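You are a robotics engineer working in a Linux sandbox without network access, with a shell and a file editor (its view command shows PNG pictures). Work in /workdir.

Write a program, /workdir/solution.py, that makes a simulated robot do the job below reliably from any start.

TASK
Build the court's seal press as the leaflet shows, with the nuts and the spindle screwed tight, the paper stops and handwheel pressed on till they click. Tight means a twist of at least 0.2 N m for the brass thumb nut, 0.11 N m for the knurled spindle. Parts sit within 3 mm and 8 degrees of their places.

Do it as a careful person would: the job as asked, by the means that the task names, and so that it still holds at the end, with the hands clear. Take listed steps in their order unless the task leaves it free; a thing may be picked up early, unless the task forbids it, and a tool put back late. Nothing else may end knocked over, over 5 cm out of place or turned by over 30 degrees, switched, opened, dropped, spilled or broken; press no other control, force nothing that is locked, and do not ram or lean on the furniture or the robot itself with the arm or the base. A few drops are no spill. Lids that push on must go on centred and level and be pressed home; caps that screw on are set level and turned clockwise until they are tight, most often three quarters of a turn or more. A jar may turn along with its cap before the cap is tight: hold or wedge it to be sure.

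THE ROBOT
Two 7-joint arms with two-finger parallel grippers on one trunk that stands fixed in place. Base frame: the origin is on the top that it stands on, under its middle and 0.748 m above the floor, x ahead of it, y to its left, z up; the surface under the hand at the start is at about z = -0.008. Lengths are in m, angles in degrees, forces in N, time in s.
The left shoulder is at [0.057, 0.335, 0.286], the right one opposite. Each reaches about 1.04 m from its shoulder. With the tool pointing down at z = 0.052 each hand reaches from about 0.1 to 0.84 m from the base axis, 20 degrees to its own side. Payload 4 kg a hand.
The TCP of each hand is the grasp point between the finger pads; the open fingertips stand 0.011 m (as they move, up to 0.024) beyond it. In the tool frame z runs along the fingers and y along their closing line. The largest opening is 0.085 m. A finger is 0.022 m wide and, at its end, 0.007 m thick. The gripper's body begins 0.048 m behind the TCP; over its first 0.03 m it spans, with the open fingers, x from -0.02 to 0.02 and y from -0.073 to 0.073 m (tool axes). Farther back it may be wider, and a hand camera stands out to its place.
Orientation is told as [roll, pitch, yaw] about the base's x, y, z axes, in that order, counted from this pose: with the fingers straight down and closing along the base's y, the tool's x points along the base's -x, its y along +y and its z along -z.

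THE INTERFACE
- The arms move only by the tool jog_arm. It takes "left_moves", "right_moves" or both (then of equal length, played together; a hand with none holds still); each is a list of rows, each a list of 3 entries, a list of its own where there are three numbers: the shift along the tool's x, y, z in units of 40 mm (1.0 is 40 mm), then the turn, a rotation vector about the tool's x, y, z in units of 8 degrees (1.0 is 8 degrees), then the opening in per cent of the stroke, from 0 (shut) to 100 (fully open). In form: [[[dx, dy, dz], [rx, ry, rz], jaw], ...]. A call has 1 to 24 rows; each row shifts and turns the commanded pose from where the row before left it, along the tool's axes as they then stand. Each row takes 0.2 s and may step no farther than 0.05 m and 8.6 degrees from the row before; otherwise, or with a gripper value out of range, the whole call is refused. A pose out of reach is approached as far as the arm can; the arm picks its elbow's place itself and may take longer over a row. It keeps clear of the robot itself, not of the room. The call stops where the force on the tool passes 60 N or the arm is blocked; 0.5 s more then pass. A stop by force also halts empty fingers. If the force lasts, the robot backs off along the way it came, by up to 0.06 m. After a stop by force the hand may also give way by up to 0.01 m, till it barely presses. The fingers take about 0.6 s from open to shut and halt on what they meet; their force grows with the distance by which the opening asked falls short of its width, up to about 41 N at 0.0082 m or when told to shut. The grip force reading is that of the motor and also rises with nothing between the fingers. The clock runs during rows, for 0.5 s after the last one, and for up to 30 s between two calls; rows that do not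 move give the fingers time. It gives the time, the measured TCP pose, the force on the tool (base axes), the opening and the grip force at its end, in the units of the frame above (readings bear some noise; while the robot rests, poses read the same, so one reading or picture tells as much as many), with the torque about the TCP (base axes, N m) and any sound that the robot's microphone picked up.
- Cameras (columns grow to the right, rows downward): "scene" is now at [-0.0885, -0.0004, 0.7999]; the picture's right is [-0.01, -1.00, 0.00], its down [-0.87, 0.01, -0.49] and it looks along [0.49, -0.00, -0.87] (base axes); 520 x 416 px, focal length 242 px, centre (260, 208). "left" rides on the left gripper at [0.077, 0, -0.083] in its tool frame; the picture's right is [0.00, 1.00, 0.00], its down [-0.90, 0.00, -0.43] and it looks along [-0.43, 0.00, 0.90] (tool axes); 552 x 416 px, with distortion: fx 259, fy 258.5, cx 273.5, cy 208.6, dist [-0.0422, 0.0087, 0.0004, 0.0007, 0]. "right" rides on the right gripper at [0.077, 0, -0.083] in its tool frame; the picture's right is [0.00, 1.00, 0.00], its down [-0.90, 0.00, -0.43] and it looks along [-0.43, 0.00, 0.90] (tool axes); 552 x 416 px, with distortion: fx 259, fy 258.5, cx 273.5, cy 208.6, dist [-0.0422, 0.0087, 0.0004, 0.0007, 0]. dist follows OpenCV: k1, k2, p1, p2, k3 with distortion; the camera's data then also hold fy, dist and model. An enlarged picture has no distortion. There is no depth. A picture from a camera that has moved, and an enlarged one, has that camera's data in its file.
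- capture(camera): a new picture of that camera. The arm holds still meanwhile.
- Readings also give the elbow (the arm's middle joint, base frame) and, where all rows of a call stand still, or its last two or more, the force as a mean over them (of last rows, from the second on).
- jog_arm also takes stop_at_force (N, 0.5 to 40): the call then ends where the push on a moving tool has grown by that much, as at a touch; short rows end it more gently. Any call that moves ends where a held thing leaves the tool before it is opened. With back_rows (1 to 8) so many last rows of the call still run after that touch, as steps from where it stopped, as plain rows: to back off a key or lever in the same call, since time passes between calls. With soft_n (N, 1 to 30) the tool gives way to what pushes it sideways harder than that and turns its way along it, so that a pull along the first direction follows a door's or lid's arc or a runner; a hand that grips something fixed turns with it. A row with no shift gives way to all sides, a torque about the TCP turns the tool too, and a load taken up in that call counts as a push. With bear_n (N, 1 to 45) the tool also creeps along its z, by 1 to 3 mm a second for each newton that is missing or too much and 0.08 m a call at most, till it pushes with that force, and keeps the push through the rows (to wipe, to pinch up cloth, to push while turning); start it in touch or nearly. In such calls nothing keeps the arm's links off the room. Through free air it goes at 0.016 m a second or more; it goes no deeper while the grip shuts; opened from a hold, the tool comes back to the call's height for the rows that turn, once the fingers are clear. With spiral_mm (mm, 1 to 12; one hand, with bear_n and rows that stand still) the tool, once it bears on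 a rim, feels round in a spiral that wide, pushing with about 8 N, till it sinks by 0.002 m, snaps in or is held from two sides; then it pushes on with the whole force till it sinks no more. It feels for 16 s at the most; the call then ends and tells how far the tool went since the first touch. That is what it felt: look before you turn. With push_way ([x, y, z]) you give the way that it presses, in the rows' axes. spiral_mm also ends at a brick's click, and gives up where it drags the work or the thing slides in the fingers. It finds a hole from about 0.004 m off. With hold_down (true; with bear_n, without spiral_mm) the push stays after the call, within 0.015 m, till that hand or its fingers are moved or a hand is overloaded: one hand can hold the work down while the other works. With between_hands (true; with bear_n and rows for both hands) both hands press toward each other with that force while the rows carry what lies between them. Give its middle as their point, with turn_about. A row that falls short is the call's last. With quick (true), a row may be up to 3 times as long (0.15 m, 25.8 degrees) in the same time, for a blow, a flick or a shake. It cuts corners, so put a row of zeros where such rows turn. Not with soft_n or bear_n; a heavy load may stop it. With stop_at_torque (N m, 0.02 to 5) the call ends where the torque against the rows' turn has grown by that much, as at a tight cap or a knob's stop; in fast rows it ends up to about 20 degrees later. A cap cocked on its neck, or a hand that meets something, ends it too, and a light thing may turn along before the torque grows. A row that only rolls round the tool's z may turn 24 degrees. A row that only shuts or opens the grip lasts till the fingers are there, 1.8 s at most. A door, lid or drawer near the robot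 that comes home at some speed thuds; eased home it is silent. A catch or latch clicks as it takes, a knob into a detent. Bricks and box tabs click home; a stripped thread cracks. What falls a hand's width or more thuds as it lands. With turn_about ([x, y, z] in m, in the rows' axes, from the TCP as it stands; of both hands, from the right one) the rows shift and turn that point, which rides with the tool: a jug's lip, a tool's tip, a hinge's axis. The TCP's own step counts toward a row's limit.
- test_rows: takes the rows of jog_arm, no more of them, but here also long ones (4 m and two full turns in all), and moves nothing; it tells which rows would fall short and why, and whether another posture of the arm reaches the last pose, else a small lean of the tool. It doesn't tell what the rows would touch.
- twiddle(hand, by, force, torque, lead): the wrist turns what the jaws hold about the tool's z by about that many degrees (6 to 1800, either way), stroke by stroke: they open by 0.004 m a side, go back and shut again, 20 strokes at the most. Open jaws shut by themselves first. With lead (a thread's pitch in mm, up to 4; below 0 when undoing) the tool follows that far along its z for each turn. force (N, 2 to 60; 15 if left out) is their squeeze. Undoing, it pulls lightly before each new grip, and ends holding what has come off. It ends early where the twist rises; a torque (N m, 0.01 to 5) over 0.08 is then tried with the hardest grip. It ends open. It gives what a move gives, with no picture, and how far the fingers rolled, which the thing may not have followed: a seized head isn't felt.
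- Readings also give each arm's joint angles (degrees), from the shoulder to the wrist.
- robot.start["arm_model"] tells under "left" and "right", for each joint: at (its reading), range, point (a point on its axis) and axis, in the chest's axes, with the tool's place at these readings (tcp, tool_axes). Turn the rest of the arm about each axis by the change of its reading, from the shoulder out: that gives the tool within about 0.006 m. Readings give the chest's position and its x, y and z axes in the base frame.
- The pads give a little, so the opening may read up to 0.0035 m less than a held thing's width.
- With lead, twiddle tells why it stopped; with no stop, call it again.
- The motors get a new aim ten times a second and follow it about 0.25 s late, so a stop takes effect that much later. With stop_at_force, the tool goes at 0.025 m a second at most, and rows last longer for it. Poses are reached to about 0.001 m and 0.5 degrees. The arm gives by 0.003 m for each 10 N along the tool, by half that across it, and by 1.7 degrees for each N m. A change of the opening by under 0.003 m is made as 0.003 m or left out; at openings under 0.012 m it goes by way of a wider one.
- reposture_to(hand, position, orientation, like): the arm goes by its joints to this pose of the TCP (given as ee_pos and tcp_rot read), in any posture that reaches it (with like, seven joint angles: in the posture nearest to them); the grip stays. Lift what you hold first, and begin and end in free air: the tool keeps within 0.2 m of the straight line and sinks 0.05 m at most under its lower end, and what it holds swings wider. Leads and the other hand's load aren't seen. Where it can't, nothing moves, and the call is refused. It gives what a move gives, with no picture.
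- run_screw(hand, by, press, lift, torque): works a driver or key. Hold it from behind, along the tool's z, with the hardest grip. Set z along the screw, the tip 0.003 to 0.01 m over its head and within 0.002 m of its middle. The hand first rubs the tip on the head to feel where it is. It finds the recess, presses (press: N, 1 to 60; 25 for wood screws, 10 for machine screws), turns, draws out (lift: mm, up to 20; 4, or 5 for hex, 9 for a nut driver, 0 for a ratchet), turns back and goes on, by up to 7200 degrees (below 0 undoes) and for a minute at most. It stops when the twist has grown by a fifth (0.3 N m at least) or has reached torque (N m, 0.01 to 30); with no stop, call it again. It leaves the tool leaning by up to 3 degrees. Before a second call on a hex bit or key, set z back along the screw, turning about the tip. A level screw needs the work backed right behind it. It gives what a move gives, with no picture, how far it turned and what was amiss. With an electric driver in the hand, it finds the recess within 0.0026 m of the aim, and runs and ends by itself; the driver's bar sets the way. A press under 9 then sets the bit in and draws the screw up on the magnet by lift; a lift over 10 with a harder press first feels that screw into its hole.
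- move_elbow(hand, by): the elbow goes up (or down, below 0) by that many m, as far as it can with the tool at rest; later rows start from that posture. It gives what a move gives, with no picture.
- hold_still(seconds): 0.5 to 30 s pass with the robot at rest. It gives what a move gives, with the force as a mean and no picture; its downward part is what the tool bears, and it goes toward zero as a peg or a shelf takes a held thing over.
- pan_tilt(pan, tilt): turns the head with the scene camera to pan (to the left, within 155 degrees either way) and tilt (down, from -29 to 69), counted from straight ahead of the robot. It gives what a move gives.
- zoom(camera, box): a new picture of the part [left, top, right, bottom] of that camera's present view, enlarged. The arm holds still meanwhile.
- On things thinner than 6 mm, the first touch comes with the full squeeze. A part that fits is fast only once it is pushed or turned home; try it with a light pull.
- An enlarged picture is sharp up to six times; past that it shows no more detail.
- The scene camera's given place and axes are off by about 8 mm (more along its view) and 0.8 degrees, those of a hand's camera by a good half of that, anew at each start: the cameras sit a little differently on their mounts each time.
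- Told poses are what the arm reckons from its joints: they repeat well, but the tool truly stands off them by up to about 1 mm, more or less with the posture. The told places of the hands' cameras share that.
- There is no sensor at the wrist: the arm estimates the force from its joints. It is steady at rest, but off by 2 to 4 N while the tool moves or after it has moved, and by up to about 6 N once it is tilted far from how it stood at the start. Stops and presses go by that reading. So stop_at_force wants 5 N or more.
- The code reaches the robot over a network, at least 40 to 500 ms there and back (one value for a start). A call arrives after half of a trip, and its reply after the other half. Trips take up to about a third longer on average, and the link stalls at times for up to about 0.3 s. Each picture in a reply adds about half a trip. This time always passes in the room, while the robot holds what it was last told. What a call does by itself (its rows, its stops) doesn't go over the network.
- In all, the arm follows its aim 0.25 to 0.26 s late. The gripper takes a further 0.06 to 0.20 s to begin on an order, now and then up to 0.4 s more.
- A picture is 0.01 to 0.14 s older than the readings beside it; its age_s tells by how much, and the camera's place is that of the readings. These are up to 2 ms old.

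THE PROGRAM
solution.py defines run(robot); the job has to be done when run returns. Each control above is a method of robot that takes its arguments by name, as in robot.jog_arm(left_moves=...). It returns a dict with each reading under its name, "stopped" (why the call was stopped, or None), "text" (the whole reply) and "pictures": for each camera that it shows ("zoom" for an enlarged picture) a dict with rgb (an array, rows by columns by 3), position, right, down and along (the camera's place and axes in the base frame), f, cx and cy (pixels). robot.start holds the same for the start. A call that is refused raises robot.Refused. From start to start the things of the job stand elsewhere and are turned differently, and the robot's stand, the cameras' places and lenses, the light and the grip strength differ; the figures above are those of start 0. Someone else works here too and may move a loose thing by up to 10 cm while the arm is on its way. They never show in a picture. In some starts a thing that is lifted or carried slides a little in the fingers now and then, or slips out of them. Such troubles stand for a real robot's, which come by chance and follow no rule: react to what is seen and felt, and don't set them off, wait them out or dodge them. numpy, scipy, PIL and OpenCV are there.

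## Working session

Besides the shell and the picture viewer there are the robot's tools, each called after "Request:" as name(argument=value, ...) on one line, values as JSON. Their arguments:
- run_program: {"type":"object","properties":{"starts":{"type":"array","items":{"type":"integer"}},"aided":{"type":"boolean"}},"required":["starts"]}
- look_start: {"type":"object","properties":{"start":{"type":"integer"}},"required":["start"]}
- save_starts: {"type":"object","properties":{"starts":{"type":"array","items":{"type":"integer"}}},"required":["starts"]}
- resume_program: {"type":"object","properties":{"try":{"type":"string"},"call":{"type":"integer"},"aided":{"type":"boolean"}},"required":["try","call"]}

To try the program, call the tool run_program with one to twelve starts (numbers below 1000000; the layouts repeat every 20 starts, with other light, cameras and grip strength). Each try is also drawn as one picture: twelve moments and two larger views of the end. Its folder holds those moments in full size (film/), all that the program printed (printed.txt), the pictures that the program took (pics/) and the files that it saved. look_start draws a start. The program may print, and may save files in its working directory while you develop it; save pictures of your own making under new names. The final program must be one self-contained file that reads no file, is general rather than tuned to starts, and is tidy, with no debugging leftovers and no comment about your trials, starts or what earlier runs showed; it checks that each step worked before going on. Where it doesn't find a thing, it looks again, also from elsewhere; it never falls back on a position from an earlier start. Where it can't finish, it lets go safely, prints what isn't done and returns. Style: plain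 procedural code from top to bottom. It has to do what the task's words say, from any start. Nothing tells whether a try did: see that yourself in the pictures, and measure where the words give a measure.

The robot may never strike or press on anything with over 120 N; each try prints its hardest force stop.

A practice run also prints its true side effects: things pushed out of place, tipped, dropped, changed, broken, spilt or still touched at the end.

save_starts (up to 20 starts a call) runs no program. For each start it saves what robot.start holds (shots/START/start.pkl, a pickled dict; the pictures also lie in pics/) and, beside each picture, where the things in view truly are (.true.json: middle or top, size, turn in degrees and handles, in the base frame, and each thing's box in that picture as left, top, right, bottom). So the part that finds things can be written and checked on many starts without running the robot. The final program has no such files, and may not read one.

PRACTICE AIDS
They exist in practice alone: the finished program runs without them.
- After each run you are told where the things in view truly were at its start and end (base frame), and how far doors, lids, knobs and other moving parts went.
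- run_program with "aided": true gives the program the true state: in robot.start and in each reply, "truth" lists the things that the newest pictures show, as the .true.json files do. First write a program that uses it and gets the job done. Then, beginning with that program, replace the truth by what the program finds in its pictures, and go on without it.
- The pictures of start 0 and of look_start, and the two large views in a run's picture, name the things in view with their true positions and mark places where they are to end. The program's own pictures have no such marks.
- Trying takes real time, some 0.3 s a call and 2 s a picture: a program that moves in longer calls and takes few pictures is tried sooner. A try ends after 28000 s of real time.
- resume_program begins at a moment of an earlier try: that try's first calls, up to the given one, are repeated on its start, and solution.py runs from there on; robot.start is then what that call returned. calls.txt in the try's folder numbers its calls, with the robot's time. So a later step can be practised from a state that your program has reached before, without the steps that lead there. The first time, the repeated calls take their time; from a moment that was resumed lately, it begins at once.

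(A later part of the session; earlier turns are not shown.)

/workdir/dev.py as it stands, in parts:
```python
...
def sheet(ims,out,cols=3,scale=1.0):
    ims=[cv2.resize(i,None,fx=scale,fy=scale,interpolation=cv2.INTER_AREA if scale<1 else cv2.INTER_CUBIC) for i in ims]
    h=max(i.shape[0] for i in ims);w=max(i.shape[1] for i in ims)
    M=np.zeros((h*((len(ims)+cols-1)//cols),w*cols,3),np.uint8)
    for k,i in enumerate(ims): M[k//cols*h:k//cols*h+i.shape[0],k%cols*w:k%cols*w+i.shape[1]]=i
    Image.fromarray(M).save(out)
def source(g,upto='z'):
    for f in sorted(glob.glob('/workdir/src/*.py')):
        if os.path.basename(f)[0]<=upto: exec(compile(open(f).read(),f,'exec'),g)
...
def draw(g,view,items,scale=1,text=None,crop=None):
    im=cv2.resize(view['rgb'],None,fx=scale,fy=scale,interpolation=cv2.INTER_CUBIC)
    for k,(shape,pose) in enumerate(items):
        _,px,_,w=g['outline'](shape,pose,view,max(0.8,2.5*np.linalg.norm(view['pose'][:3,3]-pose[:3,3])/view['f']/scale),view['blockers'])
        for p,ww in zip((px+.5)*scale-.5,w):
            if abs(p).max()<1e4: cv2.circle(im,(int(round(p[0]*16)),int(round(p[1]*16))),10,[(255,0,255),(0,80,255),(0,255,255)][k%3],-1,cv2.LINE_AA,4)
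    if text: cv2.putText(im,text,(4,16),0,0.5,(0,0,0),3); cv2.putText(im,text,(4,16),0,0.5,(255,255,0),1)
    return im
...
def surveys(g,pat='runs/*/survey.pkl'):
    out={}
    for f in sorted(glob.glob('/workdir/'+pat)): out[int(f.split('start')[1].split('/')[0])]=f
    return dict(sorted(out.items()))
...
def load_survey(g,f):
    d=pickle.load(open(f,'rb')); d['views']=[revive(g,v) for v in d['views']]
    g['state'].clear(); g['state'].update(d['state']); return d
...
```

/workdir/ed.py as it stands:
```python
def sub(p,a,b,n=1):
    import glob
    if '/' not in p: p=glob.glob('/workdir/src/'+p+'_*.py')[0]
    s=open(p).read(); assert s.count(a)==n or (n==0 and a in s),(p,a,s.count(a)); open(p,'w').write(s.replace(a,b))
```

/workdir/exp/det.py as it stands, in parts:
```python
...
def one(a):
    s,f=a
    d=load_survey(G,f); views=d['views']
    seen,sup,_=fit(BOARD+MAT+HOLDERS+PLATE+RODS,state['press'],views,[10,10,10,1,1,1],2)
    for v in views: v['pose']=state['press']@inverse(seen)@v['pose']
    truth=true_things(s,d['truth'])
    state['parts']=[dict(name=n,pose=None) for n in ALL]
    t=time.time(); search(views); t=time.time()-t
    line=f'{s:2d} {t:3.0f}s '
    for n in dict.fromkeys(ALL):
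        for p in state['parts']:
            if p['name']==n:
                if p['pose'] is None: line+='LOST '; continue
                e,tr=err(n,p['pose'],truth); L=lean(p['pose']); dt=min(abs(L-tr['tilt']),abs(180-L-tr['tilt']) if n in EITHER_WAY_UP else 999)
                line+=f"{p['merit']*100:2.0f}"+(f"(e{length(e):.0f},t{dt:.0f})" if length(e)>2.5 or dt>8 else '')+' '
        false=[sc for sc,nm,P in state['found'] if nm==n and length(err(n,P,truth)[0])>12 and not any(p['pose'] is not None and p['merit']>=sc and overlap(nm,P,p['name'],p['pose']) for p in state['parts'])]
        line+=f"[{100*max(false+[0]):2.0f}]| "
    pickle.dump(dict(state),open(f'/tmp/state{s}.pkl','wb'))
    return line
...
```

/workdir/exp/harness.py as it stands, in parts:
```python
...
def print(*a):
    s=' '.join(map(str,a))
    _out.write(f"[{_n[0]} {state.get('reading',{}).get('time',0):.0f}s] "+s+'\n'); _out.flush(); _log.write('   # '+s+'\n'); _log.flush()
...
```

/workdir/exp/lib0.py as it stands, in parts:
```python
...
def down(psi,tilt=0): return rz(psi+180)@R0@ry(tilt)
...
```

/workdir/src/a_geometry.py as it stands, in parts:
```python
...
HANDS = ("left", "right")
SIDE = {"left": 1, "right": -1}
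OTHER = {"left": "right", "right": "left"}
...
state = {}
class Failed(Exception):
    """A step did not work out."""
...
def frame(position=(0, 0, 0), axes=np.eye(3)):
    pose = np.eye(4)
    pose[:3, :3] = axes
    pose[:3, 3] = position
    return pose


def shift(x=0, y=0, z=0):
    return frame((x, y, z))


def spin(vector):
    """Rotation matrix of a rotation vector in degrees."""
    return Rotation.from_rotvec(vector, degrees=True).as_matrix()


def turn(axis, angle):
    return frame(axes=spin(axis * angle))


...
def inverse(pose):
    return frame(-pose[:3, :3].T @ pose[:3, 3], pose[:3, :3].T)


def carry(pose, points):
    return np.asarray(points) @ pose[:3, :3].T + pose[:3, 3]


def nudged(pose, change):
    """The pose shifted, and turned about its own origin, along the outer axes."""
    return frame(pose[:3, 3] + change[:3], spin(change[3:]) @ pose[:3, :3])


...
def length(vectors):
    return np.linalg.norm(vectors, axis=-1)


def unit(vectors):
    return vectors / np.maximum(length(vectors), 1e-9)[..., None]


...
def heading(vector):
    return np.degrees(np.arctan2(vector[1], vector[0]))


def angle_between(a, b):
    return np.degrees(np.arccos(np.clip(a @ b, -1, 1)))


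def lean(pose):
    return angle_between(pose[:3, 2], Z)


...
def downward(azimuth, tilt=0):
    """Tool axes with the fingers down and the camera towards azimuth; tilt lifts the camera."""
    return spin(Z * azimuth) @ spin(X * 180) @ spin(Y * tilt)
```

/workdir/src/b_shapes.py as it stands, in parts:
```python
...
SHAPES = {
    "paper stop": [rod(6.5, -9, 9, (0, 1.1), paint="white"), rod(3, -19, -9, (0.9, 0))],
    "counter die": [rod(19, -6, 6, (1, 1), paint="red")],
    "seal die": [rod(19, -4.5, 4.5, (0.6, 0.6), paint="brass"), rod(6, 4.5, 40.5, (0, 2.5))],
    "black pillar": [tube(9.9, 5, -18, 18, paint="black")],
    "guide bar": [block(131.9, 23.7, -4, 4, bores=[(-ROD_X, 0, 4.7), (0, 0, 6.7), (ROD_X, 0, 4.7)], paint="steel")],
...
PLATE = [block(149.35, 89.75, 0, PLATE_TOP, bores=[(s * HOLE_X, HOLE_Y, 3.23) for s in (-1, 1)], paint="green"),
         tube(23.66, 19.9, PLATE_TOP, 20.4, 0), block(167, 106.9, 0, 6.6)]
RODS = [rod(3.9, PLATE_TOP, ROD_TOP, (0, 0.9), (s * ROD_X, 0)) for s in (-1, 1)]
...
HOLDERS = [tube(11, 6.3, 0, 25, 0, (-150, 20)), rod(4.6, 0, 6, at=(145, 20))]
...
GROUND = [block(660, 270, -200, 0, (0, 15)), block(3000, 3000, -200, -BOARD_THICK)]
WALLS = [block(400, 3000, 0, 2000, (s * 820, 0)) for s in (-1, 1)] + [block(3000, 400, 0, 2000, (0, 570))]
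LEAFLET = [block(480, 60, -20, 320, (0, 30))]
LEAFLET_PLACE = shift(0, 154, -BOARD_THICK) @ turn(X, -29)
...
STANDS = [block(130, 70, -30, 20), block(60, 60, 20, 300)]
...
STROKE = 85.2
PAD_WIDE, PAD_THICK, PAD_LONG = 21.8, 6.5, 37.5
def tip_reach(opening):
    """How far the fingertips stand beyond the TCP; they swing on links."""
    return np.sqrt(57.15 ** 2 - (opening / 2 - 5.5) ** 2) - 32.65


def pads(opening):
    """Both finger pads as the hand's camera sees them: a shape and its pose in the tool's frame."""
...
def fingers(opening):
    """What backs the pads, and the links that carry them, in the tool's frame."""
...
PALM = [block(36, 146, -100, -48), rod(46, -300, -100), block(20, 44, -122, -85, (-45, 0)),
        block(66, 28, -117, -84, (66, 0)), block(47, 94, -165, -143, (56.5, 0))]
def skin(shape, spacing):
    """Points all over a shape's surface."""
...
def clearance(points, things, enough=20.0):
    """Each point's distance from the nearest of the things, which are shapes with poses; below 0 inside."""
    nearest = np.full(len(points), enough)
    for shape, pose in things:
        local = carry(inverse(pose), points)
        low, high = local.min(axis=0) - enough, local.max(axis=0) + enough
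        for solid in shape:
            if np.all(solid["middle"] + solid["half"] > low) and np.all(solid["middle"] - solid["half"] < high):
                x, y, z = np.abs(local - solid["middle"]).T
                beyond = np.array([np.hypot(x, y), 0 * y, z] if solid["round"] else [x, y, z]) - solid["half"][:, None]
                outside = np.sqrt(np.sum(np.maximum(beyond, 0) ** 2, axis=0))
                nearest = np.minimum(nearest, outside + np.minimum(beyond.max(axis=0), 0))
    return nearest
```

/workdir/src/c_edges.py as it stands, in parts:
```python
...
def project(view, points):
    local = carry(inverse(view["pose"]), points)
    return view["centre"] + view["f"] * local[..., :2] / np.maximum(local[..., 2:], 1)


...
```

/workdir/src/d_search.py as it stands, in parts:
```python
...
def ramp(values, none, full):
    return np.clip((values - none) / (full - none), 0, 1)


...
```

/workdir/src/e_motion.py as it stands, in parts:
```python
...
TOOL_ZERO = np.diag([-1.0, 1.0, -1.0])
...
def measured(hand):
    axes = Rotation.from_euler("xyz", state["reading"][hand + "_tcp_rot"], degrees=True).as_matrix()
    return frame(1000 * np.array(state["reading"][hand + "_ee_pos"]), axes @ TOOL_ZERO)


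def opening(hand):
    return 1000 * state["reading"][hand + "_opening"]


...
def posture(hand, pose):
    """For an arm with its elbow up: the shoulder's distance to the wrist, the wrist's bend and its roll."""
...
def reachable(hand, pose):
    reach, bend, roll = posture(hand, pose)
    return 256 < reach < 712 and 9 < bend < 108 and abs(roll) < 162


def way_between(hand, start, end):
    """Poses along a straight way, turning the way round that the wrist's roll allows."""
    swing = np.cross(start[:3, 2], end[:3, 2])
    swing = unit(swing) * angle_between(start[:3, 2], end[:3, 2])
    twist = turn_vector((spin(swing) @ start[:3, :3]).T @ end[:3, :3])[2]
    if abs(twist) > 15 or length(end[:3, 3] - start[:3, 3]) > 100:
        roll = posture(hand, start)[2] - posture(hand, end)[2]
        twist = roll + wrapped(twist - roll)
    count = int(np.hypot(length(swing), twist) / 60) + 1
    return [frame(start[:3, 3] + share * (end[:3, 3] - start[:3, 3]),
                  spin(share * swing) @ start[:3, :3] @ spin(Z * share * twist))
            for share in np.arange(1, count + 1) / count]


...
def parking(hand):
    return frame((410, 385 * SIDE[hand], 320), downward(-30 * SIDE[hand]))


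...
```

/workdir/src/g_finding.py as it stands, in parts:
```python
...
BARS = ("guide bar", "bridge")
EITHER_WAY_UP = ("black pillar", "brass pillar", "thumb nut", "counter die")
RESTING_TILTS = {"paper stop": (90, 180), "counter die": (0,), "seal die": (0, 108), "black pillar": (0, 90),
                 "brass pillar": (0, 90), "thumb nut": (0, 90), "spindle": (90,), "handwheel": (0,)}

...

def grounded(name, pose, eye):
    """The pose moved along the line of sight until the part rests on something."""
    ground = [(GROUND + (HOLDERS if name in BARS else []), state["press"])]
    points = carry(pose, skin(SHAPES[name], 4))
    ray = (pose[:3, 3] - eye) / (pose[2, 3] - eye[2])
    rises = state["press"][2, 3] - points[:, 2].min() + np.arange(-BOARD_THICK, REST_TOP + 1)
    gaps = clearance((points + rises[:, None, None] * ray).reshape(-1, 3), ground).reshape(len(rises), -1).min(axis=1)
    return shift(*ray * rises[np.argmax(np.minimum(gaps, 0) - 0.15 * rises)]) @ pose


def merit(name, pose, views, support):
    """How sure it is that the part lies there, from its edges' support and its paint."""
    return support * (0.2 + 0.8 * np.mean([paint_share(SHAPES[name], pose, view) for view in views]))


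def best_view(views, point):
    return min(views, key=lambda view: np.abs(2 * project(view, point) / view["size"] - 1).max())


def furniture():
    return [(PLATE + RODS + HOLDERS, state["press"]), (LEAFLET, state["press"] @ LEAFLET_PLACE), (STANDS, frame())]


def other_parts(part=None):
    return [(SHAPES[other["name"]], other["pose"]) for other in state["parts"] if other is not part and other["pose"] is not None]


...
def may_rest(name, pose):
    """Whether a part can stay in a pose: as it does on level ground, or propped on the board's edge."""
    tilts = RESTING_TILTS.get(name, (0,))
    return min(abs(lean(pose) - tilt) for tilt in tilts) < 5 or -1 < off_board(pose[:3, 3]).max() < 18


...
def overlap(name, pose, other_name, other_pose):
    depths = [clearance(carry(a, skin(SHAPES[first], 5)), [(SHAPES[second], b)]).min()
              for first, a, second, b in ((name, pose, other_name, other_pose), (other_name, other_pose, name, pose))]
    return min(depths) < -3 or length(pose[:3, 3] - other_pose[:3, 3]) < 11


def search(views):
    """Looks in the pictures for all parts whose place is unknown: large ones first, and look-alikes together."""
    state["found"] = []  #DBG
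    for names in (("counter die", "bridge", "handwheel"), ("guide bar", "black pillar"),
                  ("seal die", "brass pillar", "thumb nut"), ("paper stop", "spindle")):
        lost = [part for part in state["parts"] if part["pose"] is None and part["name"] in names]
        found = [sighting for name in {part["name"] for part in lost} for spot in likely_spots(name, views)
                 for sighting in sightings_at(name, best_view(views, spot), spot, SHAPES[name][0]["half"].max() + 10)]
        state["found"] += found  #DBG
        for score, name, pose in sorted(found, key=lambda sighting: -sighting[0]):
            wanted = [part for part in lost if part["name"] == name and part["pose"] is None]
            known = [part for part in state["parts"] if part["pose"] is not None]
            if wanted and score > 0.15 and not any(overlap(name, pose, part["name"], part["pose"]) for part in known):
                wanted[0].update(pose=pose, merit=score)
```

```bash
cd /workdir && cat > src/h_planning.py <<'E'
# ---------------------------------------------------------------- planning grasps and ways

GRIP_DEPTHS = {"paper stop": 12, "counter die": 6, "seal die": 20, "black pillar": 14, "guide bar": 9,
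               "brass pillar": 14, "bridge": 12, "thumb nut": 10, "spindle": 10, "handwheel": 10}
ROUTE_COSTS = {"ready": 0, "pass on": 1, "stand up": 2, "lay down": 4}


def obstacles(hand, part=None):
    """All that the hand has to keep clear of, but for one part."""
    other = OTHER[hand]
    pad_shape, pad_pose = pads(opening(other))
    return [(GROUND + WALLS, state["press"]), (fingers(opening(other)) + PALM, measured(other)),
            (pad_shape, measured(other) @ pad_pose)] + furniture() + other_parts(part)


@lru_cache
def hand_points(width):
    """Points on the fingertips and on the rest of the hand, in the tool's frame."""
    shape, pose = pads(width)
    return np.r_[carry(pose, skin(shape, 3.5)), skin(fingers(width)[::2], 5)], skin(fingers(width)[1::2] + PALM, 9)


def room(tool, width, things):
    """The gap between the hand and the things; the coarser bulk of the hand counts as somewhat larger."""
    tips, bulk = hand_points(round(width))
    gap = clearance(carry(tool, tips), things).min()
    return gap if gap < 0 else min(gap, clearance(carry(tool, bulk), things).min() - 4)


def strain(hand, tool):
    """How awkward a pose is for the arm; infinite unless the pose and the way up from it are in reach."""
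    if not all(reachable(hand, shift(z=rise) @ tool) for rise in (0, 60, 120)):
        return np.inf
    reach, bend, roll = posture(hand, tool)
    return (0.3 * (roll / 160) ** 4 + 0.05 * abs(roll / 160) + 0.2 * ramp(reach, 290, 256) + 0.6 * ramp(reach, 400, 712)
            + 0.3 * ramp(bend, 90, 108) + 0.3 * ramp(bend, 25, 9))


def handle(name):
    """The piece by which a part is held while it is fitted."""
    return SHAPES[name][name == "seal die"]


def firmness(points, width):
    """How many of the points, a millimetre apart along a part, lie well within the pads."""
    beyond = np.c_[np.abs(points[:, 0]) - PAD_WIDE / 2, points[:, 2] - tip_reach(width)] + 5
    return ramp(5 - length(np.maximum(beyond, 0)) - np.minimum(beyond.max(axis=1), 0), 0, 3).sum()


def holds(name, axes):
    """The ways to hold a part that has these axes in the tool's frame, as (cost, route, its pose there, width)."""
    slant, top = angle_between(axes[:, 2], -Z), handle(name)["middle"][2] + handle(name)["half"][2]
    endwise, found = abs(axes[1, 2]) > 0.9, []
    for solid in SHAPES[name][:1 + (name in ("seal die", "spindle") and not endwise)]:
        middle, half, width = solid["middle"], solid["half"], 2 * solid["half"][1]
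        if endwise:
            heights = skin(SHAPES[name], 50)[:, 2]
            middle, width = Z * (heights.min() + heights.max()) / 2, np.ptp(heights)
        spine = np.outer(np.arange(0.5 - half[2], half[2]), axes[:, 2])
        tips = hand_points(round(width))[0]
        for aside in range(-30, 31, 5) if name in BARS else range(-14, 15):
            for depth in range(-14, 13):
                place = np.array([aside, 0, tip_reach(width) - depth])
                firm = firmness(spine + place * (name not in BARS, 1, 1), width)
                if firm < 3:
                    continue
                hold = frame(place - axes @ middle, axes)
                free = top - ((tips - hold[:3, 3]) @ axes[:, 2]).max()
                if slant < 3 and solid is handle(name) and (name in BARS or not aside) and depth + half[2] <= GRIP_DEPTHS[name]:
                    route = "ready"
                elif free > 8.5 and not endwise:
                    route, firm = "pass on", min(firm, free - 3)
                else:
                    route = "stand up" if slant < 55 and 0 in RESTING_TILTS[name] else "lay down"
                found.append((ROUTE_COSTS[route] + 2 / firm + 0.006 * abs(aside) - 0.002 * depth, route, hold, width))
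    return sorted(found, key=lambda entry: entry[0])


def approaches(name, pose):
    """Tool axes whose closing line is level and meets the part squarely."""
    tilt = min(lean(pose), 180 - lean(pose))
    if name in BARS:
        azimuths = heading(pose[:3, 0]) + np.array([0, 180])
    elif tilt < 1:
        azimuths = np.arange(0, 360, 15)
    else:
        azimuths = heading(pose[:3, 2]) + np.arange(0, 360, 90 if tilt > 89 else 180)
    for azimuth in azimuths:
        towards = pose[:3, 2] @ spin(Z * azimuth)
        square = -heading(towards[[2, 0]]) if abs(towards[1]) < 0.9 else 0
        for tilt in np.arange(square % 7.5 - 60, 56, 7.5):
            yield downward(azimuth, tilt)


def plan_grasp(part, hands=HANDS):
    """The cheapest grasp that is in reach and touches nothing else."""
    name, options, known = part["name"], [], {}
    for pose in [part["pose"], part["pose"] @ turn(X, 180)][:1 + (name in EITHER_WAY_UP)]:
        for axes in approaches(name, pose):
            local = axes.T @ pose[:3, :3]
            key = tuple(local[:, 0 if name in BARS else 2].round(2)) + (round(local[2, 2], 2),)
            if key not in known:
                known[key] = holds(name, local)
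            for hand in hands:
                effort = strain(hand, frame(pose[:3, 3] - 20 * axes[:, 2], axes)) + 0.008 * angle_between(axes[:, 2], -Z)
                options += [(effort + entry[0], hand, axes, entry) for entry in known[key] if effort < np.inf]
    things, best = {hand: obstacles(hand, part) for hand in hands}, {"cost": np.inf}
    for cost, hand, axes, (_, route, hold, width) in sorted(options, key=lambda option: option[0]):
        if cost >= best["cost"]:
            break
        tool = frame(part["pose"][:3, 3] - axes @ hold[:3, 3], axes)
        for spare in (6, 3):
            wide = min(width + 2 * spare, STROKE)
            if room(tool, wide, things[hand]) > 0.8 and room(tool, width, things[hand]) > 0.8:
                total = cost + 0.03 * (6 - spare) + 0.4 * ramp(room(shift(z=4) @ tool, wide, things[hand]), 4.8, 0.8)
                if total < best["cost"] and room(tool, width + 2, [(SHAPES[name], part["pose"])]) > 0.7:
                    best = {"cost": total, "hand": hand, "route": route, "tool": tool, "hold": hold, "width": width, "wide": wide}
    if "tool" not in best:
        raise Failed(f"there is no room to grasp the {name}")
    return best


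def plan_pose(hand, part, wanted, turns, wide):
    """The best tool pose, with its cost, that holds the part at a wanted pose turned about the vertical."""
    things, options = obstacles(hand, part), []
    for angle in turns:
        tool = nudged(wanted, np.r_[0, 0, 0, Z * angle]) @ inverse(part["hold"])
        if strain(hand, tool) < np.inf and room(tool, wide, things) > 0:
            options.append((strain(hand, tool) + ramp(room(shift(z=6) @ tool, wide, things), 7, 0), tool))
    return min(options, key=lambda option: option[0], default=(np.inf, None))


def plan_way(hand, goal, part=None):
    """Poses that lead up, across and down to the goal, clear of everything, also with a part in the hand."""
    start, things = state[hand]["aim"], obstacles(hand, part)
    load = carry(part["hold"], skin(SHAPES[part["name"]], 8)) if part else np.zeros((1, 3))
    width = max(opening(hand), state[hand]["jaw"] * STROKE / 100)

    def passable(poses):
        samples = [pose for pair in zip(poses, poses[1:]) for pose in way_between(hand, *pair, 15)]
        return all(reachable(hand, pose) for pose in samples) and all(
            min(room(pose, width, things), clearance(carry(pose, load), things).min()) > 12 for pose in samples)

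    for detour in ([], [(380, 200)], [(430, 335)], [(330, 0)]):
        for height in max(start[2, 3], goal[2, 3]) + np.array([0, 20, 45, 80, 130, 200]):
            ends = [frame((*pose[:2, 3], height), pose[:3, :3]) for pose in (start, goal)]
            middle = [frame((x, y * SIDE[hand], height), downward(heading((x - 60, (y - 335) * SIDE[hand])))) for x, y in detour]
            if passable([ends[0], *middle, ends[1]]):
                return [ends[0], *middle, ends[1], goal]
    raise Failed(f"the {hand} hand finds no clear way")


E
python - <<'E'
from ed import sub
sub('e','''def way_between(hand, start, end):
    """Poses along a straight way, turning the way round that the wrist's roll allows."""''','''def way_between(hand, start, end, spacing=np.inf):
    """Poses along a straight way, turning the way round that the wrist's roll allows."""''')
sub('e','''    count = int(np.hypot(length(swing), twist) / 60) + 1
''','''    count = int(max(np.hypot(length(swing), twist) / min(spacing, 60), length(end[:3, 3] - start[:3, 3]) / spacing)) + 1
''')
sub('g','''EITHER_WAY_UP = ("black pillar", "brass pillar", "thumb nut", "counter die")''','''EITHER_WAY_UP = ("black pillar", "brass pillar", "thumb nut", "guide bar")''')
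sub('g','''"spindle": (90,), "handwheel": (0,)}''','''"spindle": (90,), "handwheel": (0,),
                 "guide bar": (0,), "bridge": (0,)}''')
sub('g','''    tilts = RESTING_TILTS.get(name, (0,))
    return min(abs(lean(pose) - tilt) for tilt in tilts) < 5 or''','''    return min(abs(lean(pose) - tilt) for tilt in RESTING_TILTS[name]) < 5 or''')
sub('g','''def merit(name''','''def settled(name, pose):
    """The pose without the small errors of measuring: at a resting tilt if near one, and touching the ground."""
    tilt = min(RESTING_TILTS[name], key=lambda resting: abs(resting - lean(pose)))
    if abs(tilt - lean(pose)) < (1.5 if name in BARS else 5):
        pose = nudged(pose, np.r_[0, 0, 0, unit(np.cross(Z, pose[:3, 2])) * (tilt - lean(pose))])
    gap = clearance(carry(pose, skin(SHAPES[name], 2)), ground(name)).min()
    return shift(z=-gap) @ pose if abs(gap) < 3 else pose


def merit(name''')
sub('g','''def grounded(name, pose, eye):
    """The pose moved along the line of sight until the part rests on something."""
    ground = [(GROUND + (HOLDERS if name in BARS else []), state["press"])]
''','''def ground(name):
    return [(GROUND + (HOLDERS if name in BARS else []), state["press"])]


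def grounded(name, pose, eye):
    """The pose moved along the line of sight until the part rests on something."""
''')
sub('g','''.reshape(-1, 3), ground)''','''.reshape(-1, 3), ground(name))''')
sub('g','''            if wanted and score > 0.15 and not any(overlap(name, pose, part["name"], part["pose"]) for part in known):
                wanted[0].update(pose=pose, merit=score)''','''            if wanted and score > 0.15 and not any(overlap(name, pose, part["name"], part["pose"]) for part in known):
                wanted[0].update(pose=settled(name, pose), merit=score)''')
sub('g','''    """Whether a part can stay in a pose: as it does on level ground, or propped on the board's edge."""
''','''    """Whether a part can stay in a pose: as it does on level ground, or propped on the board's edge."""
    if clearance(pose[None, :3, 3], furniture()[1:])[0] < 3:
        return False
''')
sub('g','''return [(PLATE + RODS + HOLDERS, state["press"]), (LEAFLET, state["press"] @ LEAFLET_PLACE), (STANDS, frame())]''','''press = state["press"]
    return [(HOLDERS, press), (PLATE + RODS + state["built"], press), (LEAFLET, press @ LEAFLET_PLACE), (STANDS, frame())]''')
sub('/workdir/exp/det.py',"    state['parts']=","    state['built']=[]; state['parts']=")
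E
timeout 570 python exp/det.py 2>&1 | tail -22
```

```text
['paper stop', 'counter die', 'seal die', 'black pillar', 'guide bar', 'brass pillar', 'bridge', 'thumb nut', 'spindle', 'handwheel']
 0  20s 58 47 [10]| 66 [ 0]| 71 [21]| 68 58 [ 9]| 35 [ 7]| 62 59 [11]| 57(e3,t0) [ 0]| 62 41(e5,t1) [27]| 33 [ 8]| 69 [ 0]| 
 1  21s 37 34 [ 7]| 60 [ 0]| 62 [ 0]| 70 68 [11]| 33 [11]| 65 59 [45]| 57 [ 0]| 58 41(e5,t68) [ 0]| 40 [ 7]| 69 [ 3]| 
 2  19s 49 38 [15]| 60 [ 9]| 62 [17]| 67 59 [17]| 43 [13]| 59 38 [30]| 58 [ 0]| 60 59 [30]| 40 [12]| 68 [ 6]| 
 3  21s 41 39 [19]| 63 [ 0]| 60 [14]| 71 65 [16]| 36 [10]| 71 62 [ 0]| 59 [ 0]| 62 62 [ 0]| 37 [17]| 66 [10]| 
 4  21s 40 38 [ 9]| 63 [ 0]| 56 [26]| 74 54 [14]| 44 [10]| 59 57 [25]| 58 [ 0]| 63 42 [32]| 44 [ 9]| 65 [ 0]| 
 5  20s 46 40 [ 2]| 65 [ 0]| 64 [17]| 71 64 [11]| 33 [10]| 61 59 [ 0]| 62 [ 0]| 64 64 [ 0]| 42 [11]| 70 [ 6]| 
 6  18s 52 42 [13]| 62 [ 0]| 68 [14]| 70 66 [ 6]| 39 [ 9]| 66 62 [27]| 59 [ 0]| 61 60 [33]| 46 [10]| 68 [15]| 
 7  17s 43 41 [15]| 68 [ 0]| 69 [12]| 71 58 [16]| 39 [10]| 63 62 [14]| 62 [ 0]| 63 60 [28]| 41 [ 7]| 67 [ 8]| 
 8  16s 41 38 [17]| 61 [ 0]| 68 [14]| 71 62 [17]| 31 [12]| 62 57 [26]| 63 [ 0]| 67 66 [29]| 38 [19]| 70 [19]| 
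 9  23s 60(e3,t0) 51 [13]| 59(e3,t0) [ 0]| 64(e3,t0) [17]| 64(e3,t0) 57(e3,t0) [12]| 35(e3,t0) [11]| 56 49(e3,t0) [ 0]| 66(e4,t0) [ 0]| 59(e3,t0) 59 [14]| 37(e3,t0) [17]| 59 [15]| 
10  23s 53 42 [14]| 68 [ 8]| 71 [14]| 72 65 [11]| 30 [12]| 57 56 [26]| 61 [ 0]| 59 45(e4,t1) [24]| 34 [13]| 69 [18]| 
11  19s 48 46 [11]| 69 [ 0]| 60 [14]| 77 62 [14]| 40 [11]| 62 60 [32]| 60 [ 0]| 60 59 [25]| 48 [ 8]| 65 [ 8]| 
12  22s 54(e3,t0) 45 [ 0]| 70 [ 8]| 73 [12]| 77 46(e7,t22) [11]| 30(e3,t0) [ 9]| 64 63 [ 5]| 58 [ 0]| 66 41(e6,t0) [ 6]| 50 [13]| 68 [ 8]| 
13  21s 55 47 [ 0]| 69 [ 8]| 72 [13]| 72 66 [16]| 45 [11]| 62 59 [22]| 61 [ 0]| 62 59 [ 0]| 50 [ 9]| 68 [ 0]| 
14  21s 53 46 [12]| 64 [ 0]| 66 [21]| 75 53 [ 8]| 24 [13]| 59 53 [23]| 59 [ 0]| 58 48 [28]| 42 [13]| 65 [11]| 
15  19s 55 45 [14]| 57 [ 0]| 68 [23]| 73 60 [11]| 45 [10]| 62 58 [18]| 61 [ 0]| 58 47 [21]| 45 [ 9]| 65 [ 0]| 
16  20s 49(e3,t0) 39 [13]| 57 [ 8]| 50 [14]| 71 67 [22]| 34 [12]| 55(e3,t0) 53 [29]| 57 [ 0]| 57 56 [25]| 30 [12]| 66 [26]| 
17  20s 41 40 [11]| 56 [ 0]| 62 [10]| 70 58 [ 9]| 35 [17]| 55 55 [15]| 62(e3,t0) [ 0]| 58 49 [12]| 42 [15]| 70 [10]| 
18  17s 42 41 [16]| 58 [ 0]| 61 [12]| 73 70 [ 9]| 24 [ 8]| 61 57 [20]| 57 [ 0]| 60 59 [25]| 38 [15]| 66 [ 0]| 
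19  23s 47 46 [ 8]| 66 [ 0]| 68 [18]| 66 62 [13]| 45 [16]| 62 59 [31]| 60 [ 0]| 58 49 [27]| 45 [12]| 69 [16]| 
```

```bash
cd /workdir && mkdir -p st && cp /tmp/state*.pkl st/ && cat > exp/plan.py <<'E'
import os,sys; os.environ['OPENBLAS_NUM_THREADS']='1'
from dev import *
import time
source(globals()); G=globals()
def fake(h,pose,o=85):
    state['reading'].update({h+'_ee_pos':pose[:3,3]/1000,h+'_tcp_rot':Rotation.from_matrix(pose[:3,:3]@TOOL_ZERO).as_euler('xyz',degrees=True),h+'_opening':o/1000}); state[h]['aim']=pose; state[h]['jaw']=100*o/STROKE
def one(s):
    state.clear(); state.update(pickle.load(open(f'/workdir/st/state{s}.pkl','rb'))); state['reading']={}
    line=f'{s:2d} '; T=0
    for p in state['parts']:
        for h in HANDS: fake(h,parking(h))
        t=time.time(); nm=p['name'].split()[0][:3]+p['name'].split()[-1][0]
        try:
            g=plan_grasp(p); tl=angle_between(g['tool'][:3,2],-Z)
            usual=(g['route']=='ready' and g['cost']<0.8) or (g['route']=='pass on' and g['cost']<1.7)
            if not usual or tl>5: line+=f"{nm}{p['pose'][:2,3].round().astype(int)}:{g['hand'][0]},{g['route']},c{g['cost']:.2f},t{tl:.0f} "
            state[g['hand']]['jaw']=100*g['wide']/STROKE
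            w=plan_way(g['hand'],shift(z=90)@g['tool'])
            if len(w)>3: line+='(detour) '
        except Failed as e: line+=f"{nm}{p['pose'][:2,3].round().astype(int)}:FAIL {str(e)[-12:]} "
        t=time.time()-t; T+=t
        if t>4: line+=f'[{nm} {t:.0f}s] '
    return line+f' T={T:.0f}'
if __name__=='__main__':
    from multiprocessing import Pool
    with Pool(2) as p:
        for l in p.imap(one,list(map(int,sys.argv[1:])) or range(20)): print(l,flush=True)
E
timeout 570 python exp/plan.py
```

```text
 0 paps[ 338 -345]:r,pass on,c1.50,t8 blap[237 329]:FAIL no clear way thun[384 364]:l,ready,c0.41,t22 spis[365 169]:l,pass on,c1.22,t8  T=17
 1 paps[264 299]:l,lay down,c4.30,t23 [paps 4s] paps[ 247 -260]:r,pass on,c1.54,t15 brap[ 222 -312]:FAIL no clear way thun[ 429 -262]:r,lay down,c4.35,t0 [thun 20s] spis[317 215]:l,pass on,c1.26,t8  T=38
 2 paps[ 359 -457]:r,pass on,c1.45,t8 paps[366 210]:l,lay down,c4.18,t8 brap[ 473 -342]:FAIL brass pillar [brap 101s] spis[377  38]:l,pass on,c2.05,t0 [spis 33s]  T=149
 3 paps[269 303]:l,lay down,c4.87,t15 [paps 39s] brap[ 185 -293]:FAIL no clear way thun[ 274 -295]:FAIL no clear way thun[250 346]:l,pass on,c1.77,t22 spis[322 142]:r,pass on,c1.67,t45 [spis 23s]  T=74
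 4 paps[ 213 -249]:r,pass on,c1.74,t15 paps[241 382]:l,lay down,c4.32,t23 spis[267 241]:l,lay down,c4.32,t23 [spis 32s]  T=49
 5 paps[ 334 -269]:r,pass on,c1.54,t15 paps[357 270]:l,lay down,c4.17,t8 blap[246 296]:FAIL no clear way brap[ 459 -281]:r,pass on,c1.76,t8 [brap 4s] thun[309 306]:FAIL no clear way thun[ 270 -319]:FAIL no clear way  T=21
 6 paps[ 234 -324]:r,lay down,c4.50,t45 paps[ 234 -324]:FAIL no clear way [paps 10s] blap[ 196 -282]:FAIL no clear way thun[283 302]:FAIL no clear way spis[226 210]:l,pass on,c1.38,t30  T=24
 7 paps[ 429 -256]:r,lay down,c4.19,t0 [paps 5s] blap[ 355 -344]:r,pass on,c1.38,t23  T=19
 8 paps[ 191 -310]:r,lay down,c4.58,t45 [paps 8s] paps[336 271]:l,pass on,c1.96,t0 blap[296 264]:FAIL no clear way thun[238 271]:FAIL no clear way spis[309 169]:l,pass on,c1.21,t8  T=24
 9 paps[ 244 -395]:r,lay down,c4.29,t23 paps[304 316]:l,lay down,c4.35,t23 sead[ 288 -250]:FAIL no clear way blap[ 221 -302]:FAIL no clear way blap[245 292]:FAIL no clear way  T=18
10 paps[297 264]:r,pass on,c2.14,t0 paps[297 264]:FAIL no clear way paps[ 413 -386]:r,pass on,c1.68,t8 blap[ 210 -413]:r,pass on,c1.32,t23 brap[ 374 -462]:r,pass on,c1.37,t8 thun[ 295 -423]:r,pass on,c1.73,t7 thun[502 148]:l,stand up,c2.79,t2 [thun 9s] [spis 26s]  T=50
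11 paps[408 301]:l,pass on,c1.45,t8 paps[ 315 -272]:r,lay down,c4.22,t8 [paps 5s] blap[232 366]:l,pass on,c1.48,t37 brap[ 208 -303]:FAIL no clear way thun[ 273 -323]:r,pass on,c1.74,t15 spis[403  32]:l,pass on,c1.62,t15 [spis 46s]  T=64
12 paps[288 348]:l,lay down,c4.29,t23 paps[ 237 -318]:l,pass on,c1.92,t0 paps[ 237 -318]:FAIL no clear way blap[ 184 -285]:FAIL no clear way brap[ 343 -376]:r,pass on,c1.46,t23 thun[ 259 -267]:FAIL no clear way thun[401 318]:l,ready,c0.42,t22 [spis 5s]  T=23
13 paps[232 322]:r,pass on,c1.96,t0 paps[232 322]:FAIL no clear way paps[ 321 -275]:r,pass on,c1.71,t15 blap[293 261]:FAIL no clear way brap[ 351 -363]:r,pass on,c1.45,t15 thun[ 272 -312]:FAIL no clear way spis[216  87]:r,pass on,c1.78,t0 [spis 32s]  T=47
14 paps[297 355]:l,lay down,c4.88,t15 [paps 20s] paps[ 410 -321]:r,pass on,c1.51,t10 blap[175 323]:FAIL no clear way  T=35
15 paps[372 262]:l,lay down,c4.18,t8 blap[269 261]:FAIL no clear way brap[ 288 -365]:r,pass on,c1.36,t15  T=16
16 paps[ 167 -368]:r,lay down,c4.70,t38 [paps 9s] blap[ 152 -275]:l,ready,c0.85,t0 blap[ 152 -275]:FAIL no clear way brap[ 431 -305]:r,pass on,c1.76,t8 [brap 6s] thun[259 289]:FAIL no clear way thun[ 240 -331]:r,pass on,c1.77,t23  T=31
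17 paps[ 307 -142]:r,pass on,c1.76,t0 paps[309 391]:r,pass on,c2.09,t15 paps[309 391]:FAIL no clear way coud[303 279]:r,ready,c0.95,t0 coud[303 279]:FAIL no clear way blap[ 362 -244]:r,pass on,c1.37,t15 thun[363 444]:l,ready,c0.69,t45 spis[448  59]:l,pass on,c1.35,t8  T=19
18 paps[252 231]:r,pass on,c2.09,t0 brap[ 203 -273]:FAIL no clear way thun[ 226 -329]:FAIL no clear way spis[ 273 -149]:r,pass on,c1.21,t8  T=19
19 paps[ 261 -244]:r,pass on,c1.54,t15 paps[313 218]:l,lay down,c4.19,t8 blap[ 186 -302]:FAIL no clear way thun[ 186 -345]:r,ready,c0.68,t45  T=18
```

```bash
cd /workdir && python - <<'E'
from ed import sub
s=open('src/h_planning.py').read()
a=s.index('def holds('); b=s.index('def approaches(')
s=s[:a]+'''def holds(name, axes, down):
    """Good ways to hold a part with these axes and this way down in the tool's frame: (cost, route, its place, width)."""
    slant, top = angle_between(axes[:, 2], -Z), handle(name)["middle"][2] + handle(name)["half"][2]
    endwise, surface, found = abs(axes[1, 2]) > 0.9, skin(SHAPES[name], 2), {}
    for solid in SHAPES[name][:1 + (name in ("seal die", "spindle") and not endwise)]:
        middle, half, width = solid["middle"], solid["half"], 2 * solid["half"][1]
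        if endwise:
            middle, width = Z * (surface[:, 2].min() + surface[:, 2].max()) / 2, np.ptp(surface[:, 2])
        spine = np.outer(np.arange(0.5 - half[2], half[2]), axes[:, 2])
        tips = hand_points(round(width))[0] - Z * tip_reach(width)
        above_ground = ((surface - middle) @ axes.T @ down).max() - (tips @ down).max() - 1.3
        for aside in range(-30, 31, 6) if name in BARS else (0, *range(-15, 16, 2)):
            deepest = min((above_ground + aside * down[0]) / down[2], GRIP_DEPTHS[name] - half[2] if slant < 3 else 12)
            for depth in np.arange(deepest, -14, -1.5):
                place = np.array([aside, 0, -depth])
                firm = firmness(spine + place * (name not in BARS, 1, 1))
                free = top - middle[2] - ((tips - place) @ axes[:, 2]).max()
                if slant < 3 and solid is handle(name) and (name in BARS or not aside):
                    route = "ready"
                elif free > 8.5 and not endwise:
                    route, firm = "pass on", min(firm, free - 3)
                else:
                    route = "stand up" if slant < 55 and 0 in RESTING_TILTS[name] else "lay down"
                if firm > 3.5:
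                    cost = ROUTE_COSTS[route] + 3 / firm + 0.006 * abs(aside) - 0.002 * depth
                    found.setdefault(route, []).append((cost, route, place + Z * tip_reach(width) - axes @ middle, width))
    return [entry for entries in found.values() for entry in sorted(entries, key=lambda entry: entry[0])[:24]]


'''+s[b:]
a=s.index('def plan_grasp('); b=s.index('def plan_pose(')
s=s[:a]+'''def plan_grasp(part, hands=HANDS):
    """The cheapest grasp that is in reach and touches nothing else."""
    name, options, known = part["name"], [], {}
    for pose in [part["pose"], part["pose"] @ turn(X, 180)][:1 + (name in EITHER_WAY_UP)]:
        for axes in approaches(name, pose):
            local = axes.T @ pose[:3, :3]
            key = tuple(np.r_[local[:, 2], axes[2]].round(2))
            for hand in hands:
                effort = strain(hand, frame(pose[:3, 3] - 20 * axes[:, 2], axes)) + 0.008 * angle_between(axes[:, 2], -Z)
                if effort < np.inf:
                    known[key] = known[key] if key in known else holds(name, local, -axes[2])
                    options += [(effort + cost, hand, route, pose, frame(pose[:3, 3] - axes @ place, axes), width)
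                                for cost, route, place, width in known[key]]
    things, best = {hand: nearby(obstacles(hand, part), part["pose"][:3, 3], 250) for hand in hands}, {"cost": np.inf}
    for cost, hand, route, pose, tool, width in sorted(options, key=lambda option: option[0]):
        for wide in (width + 12, width + 6):
            cost += 0.1 * (wide < width + 12)
            if cost < best["cost"] and room(tool, width, things[hand]) > 0.6 and room(tool, wide, things[hand]) > 0.6:
                total = cost + 0.4 * ramp(room(shift(z=4) @ tool, wide, things[hand]), 4.8, 0.6)
                if total < best["cost"] and room(tool, width + 3, [(SHAPES[name], pose)]) > 0.7:
                    best = {"cost": total, "hand": hand, "route": route, "tool": tool, "hold": inverse(tool) @ pose,
                            "width": width, "wide": wide}
    if "tool" not in best:
        raise Failed(f"there is no room to grasp the {name}")
    return best


'''+s[b:]
open('src/h_planning.py','w').write(s)
sub('h','''def firmness(points, width):
    """How many of the points, a millimetre apart along a part, lie well within the pads."""
    beyond = np.c_[np.abs(points[:, 0]) - PAD_WIDE / 2, points[:, 2] - tip_reach(width)] + 5''','''def firmness(points):
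    """How many of the points, told from the middle of the fingertips, lie well within the pads."""
    beyond = np.c_[np.abs(points[:, 0]) - PAD_WIDE / 2, points[:, 2]] + 5''')
sub('h','''@lru_cache
def hand_points''','''def nearby(things, point, reach):
    """The things, cut down to their solids within reach of a point."""
    near = [([solid for solid in shape if clearance([point], [([solid], pose)], reach)[0] < reach], pose) for shape, pose in things]
    return [(shape, pose) for shape, pose in near if shape]


@lru_cache
def hand_points''')
sub('h','''        for height in max(start[2, 3], goal[2, 3]) + np.array([0, 20, 45, 80, 130, 200]):
            ends = [frame((*pose[:2, 3], height), pose[:3, :3]) for pose in (start, goal)]''','''        for height in (0, 110, 140, 170, 200, 240, 320):
            ends = [shift(z=max(height - pose[2, 3], 0)) @ pose for pose in (start, goal)]''')
sub('b','''        local = carry(inverse(pose), points)
        low, high = local.min(axis=0) - enough, local.max(axis=0) + enough
        for solid in shape:
            if np.all(solid["middle"] + solid["half"] > low) and np.all(solid["middle"] - solid["half"] < high):
                x, y, z = np.abs(local - solid["middle"]).T
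''','''        local = pose[:3, :3].T @ (columns - pose[:3, 3:])
        low, high = local.min(axis=1), local.max(axis=1)
        for solid in shape:
            if (np.abs(solid["middle"] - (low + high) / 2) - solid["half"] - (high - low) / 2).max() < enough:
                x, y, z = np.abs(local - solid["middle"][:, None])
''')
sub('b','''    nearest = np.full(len(points), enough)
''','''    columns, nearest = np.ascontiguousarray(np.transpose(points)), np.full(len(points), float(enough))
''')
E
timeout 570 python exp/plan.py
```

```text
 0 paps[ 338 -345]:r,pass on,c1.66,t8 coud[275 122]:l,ready,c0.87,t0 blap[237 329]:r,ready,c0.81,t0 thun[384 364]:l,ready,c0.53,t22 spis[365 169]:l,pass on,c1.30,t8  T=8
 1 paps[264 299]:l,lay down,c4.36,t23 paps[ 247 -260]:r,pass on,c1.88,t15 coud[253 169]:r,ready,c0.94,t0 thun[ 429 -262]:FAIL he thumb nut spis[317 215]:l,pass on,c1.34,t8  T=9
 2 paps[ 359 -457]:r,pass on,c1.61,t8 paps[366 210]:l,lay down,c4.23,t8 brap[ 473 -342]:FAIL brass pillar spis[377  38]:l,lay down,c4.30,t0  T=10
 3 paps[ 341 -200]:r,pass on,c1.74,t0 paps[269 303]:r,pass on,c2.58,t0 brap[ 185 -293]:FAIL no clear way thun[ 274 -295]:l,ready,c0.86,t0 thun[250 346]:l,pass on,c2.04,t15 spis[322 142]:r,pass on,c1.75,t45  T=10
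 4 paps[ 213 -249]:l,pass on,c2.00,t0 paps[241 382]:l,lay down,c4.40,t15 coud[217 213]:r,ready,c1.00,t0 spis[267 241]:l,lay down,c4.39,t23  T=8
 5 paps[ 334 -269]:r,pass on,c1.73,t7 paps[357 270]:l,lay down,c4.23,t8 brap[ 459 -281]:r,pass on,c1.94,t8 thun[309 306]:r,ready,c0.91,t0 thun[309 306]:FAIL no clear way thun[ 270 -319]:l,ready,c0.90,t0  T=8
 6 paps[ 234 -324]:r,lay down,c4.55,t45 paps[ 234 -324]:FAIL no clear way blap[ 196 -282]:FAIL no clear way thun[283 302]:r,ready,c0.88,t0 spis[226 210]:l,pass on,c1.45,t23  T=10
 7 paps[366 286]:l,pass on,c1.72,t0 paps[ 429 -256]:r,lay down,c4.32,t0 coud[462  59]:l,ready,c0.84,t0 blap[ 355 -344]:r,pass on,c1.44,t23  T=7
 8 paps[ 191 -310]:l,lay down,c4.68,t0 paps[ 191 -310]:FAIL no clear way paps[336 271]:l,pass on,c2.11,t0 coud[217 164]:r,ready,c0.91,t0 spis[309 169]:l,pass on,c1.29,t8  T=9
 9 paps[ 244 -395]:r,lay down,c4.35,t23 paps[304 316]:l,lay down,c4.40,t23  T=7
10 paps[297 264]:r,pass on,c2.27,t0 paps[ 413 -386]:r,pass on,c1.83,t8 blap[ 210 -413]:r,pass on,c1.40,t23 brap[ 374 -462]:r,pass on,c1.48,t8 thun[ 295 -423]:r,pass on,c1.94,t15 thun[502 148]:FAIL he thumb nut  T=8
11 paps[408 301]:l,pass on,c1.61,t8 paps[ 315 -272]:r,lay down,c4.28,t8 blap[232 366]:l,pass on,c1.56,t37 thun[ 273 -323]:r,pass on,c1.93,t15 spis[403  32]:l,pass on,c1.75,t23  T=8
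12 paps[288 348]:l,lay down,c4.35,t23 paps[ 237 -318]:l,pass on,c2.09,t0 blap[493 234]:r,pass on,c2.14,t16 brap[ 343 -376]:r,pass on,c1.56,t23 thun[ 259 -267]:l,ready,c0.80,t0 thun[401 318]:l,ready,c0.53,t22  T=8
13 paps[232 322]:r,pass on,c2.14,t0 paps[ 321 -275]:r,pass on,c1.95,t8 brap[ 351 -363]:r,pass on,c1.55,t15 thun[ 272 -312]:l,ready,c0.89,t0 spis[216  87]:r,pass on,c2.65,t30  T=8
14 paps[297 355]:l,lay down,c5.23,t23 paps[ 410 -321]:r,pass on,c1.68,t18 coud[238 110]:r,ready,c0.83,t0 blap[175 323]:FAIL no clear way  T=9
15 paps[372 262]:l,lay down,c4.23,t8 paps[ 336 -342]:r,pass on,c1.85,t0 coud[307 157]:l,ready,c0.84,t0 brap[ 288 -365]:r,pass on,c1.48,t15  T=7
16 paps[ 167 -368]:r,lay down,c4.81,t38 paps[ 167 -368]:FAIL no clear way paps[373 250]:l,pass on,c1.77,t0 blap[ 152 -275]:l,ready,c0.92,t0 blap[ 152 -275]:FAIL no clear way brap[ 431 -305]:r,pass on,c1.89,t8 thun[259 289]:r,ready,c0.84,t0 thun[ 240 -331]:r,pass on,c2.08,t15  T=11
17 paps[ 307 -142]:r,pass on,c1.98,t0 paps[309 391]:r,pass on,c2.44,t15 paps[309 391]:FAIL no clear way coud[303 279]:r,ready,c1.17,t0 blap[ 362 -244]:r,pass on,c1.44,t23 thun[363 444]:l,ready,c0.81,t45 spis[448  59]:l,pass on,c1.42,t8  T=9
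18 paps[ 354 -314]:r,pass on,c1.75,t0 paps[252 231]:l,lay down,c4.37,t23 coud[218 114]:r,ready,c0.82,t0 thun[ 226 -329]:l,ready,c0.90,t0 spis[ 273 -149]:r,pass on,c1.28,t8  T=7
19 paps[ 261 -244]:r,pass on,c1.88,t15 paps[313 218]:l,lay down,c4.24,t8 coud[239 115]:r,ready,c0.84,t0 blap[ 186 -302]:FAIL no clear way thun[ 186 -345]:r,ready,c0.80,t45  T=9
```

```bash
cd /workdir && cat > /tmp/c.py <<'E'
import sys; sys.path.insert(0,'/workdir')
from dev import *
source(globals()); G=globals()
ims=[]
for a in sys.argv[1:]:
    s,x,y=map(int,a.split(','))
    d=load_survey(G,surveys(G)[s]); st=pickle.load(open(f'/workdir/st/state{s}.pkl','rb'))
    p=np.array([x,y,5.]); v=best_view(d['views'],p); px=project(v,p)
    im=draw(G,v,[(SHAPES[q['name']],q['pose']) for q in st['parts'] if length(q['pose'][:3,3]-p)<30],3)
    im=cv2.getRectSubPix(im,(400,400),tuple(map(float,px*3))); cv2.putText(im,a,(5,20),0,0.6,(255,255,0),2); ims.append(im)
sheet(ims,'/workdir/v/a.png',4)
E
python /tmp/c.py 2,366,210 2,473,-342 2,377,38 5,357,270 7,429,-256 11,315,-272 15,372,262 19,313,218 1,429,-262 10,502,148 12,493,234 14,297,355
```

```text
(no output)
```

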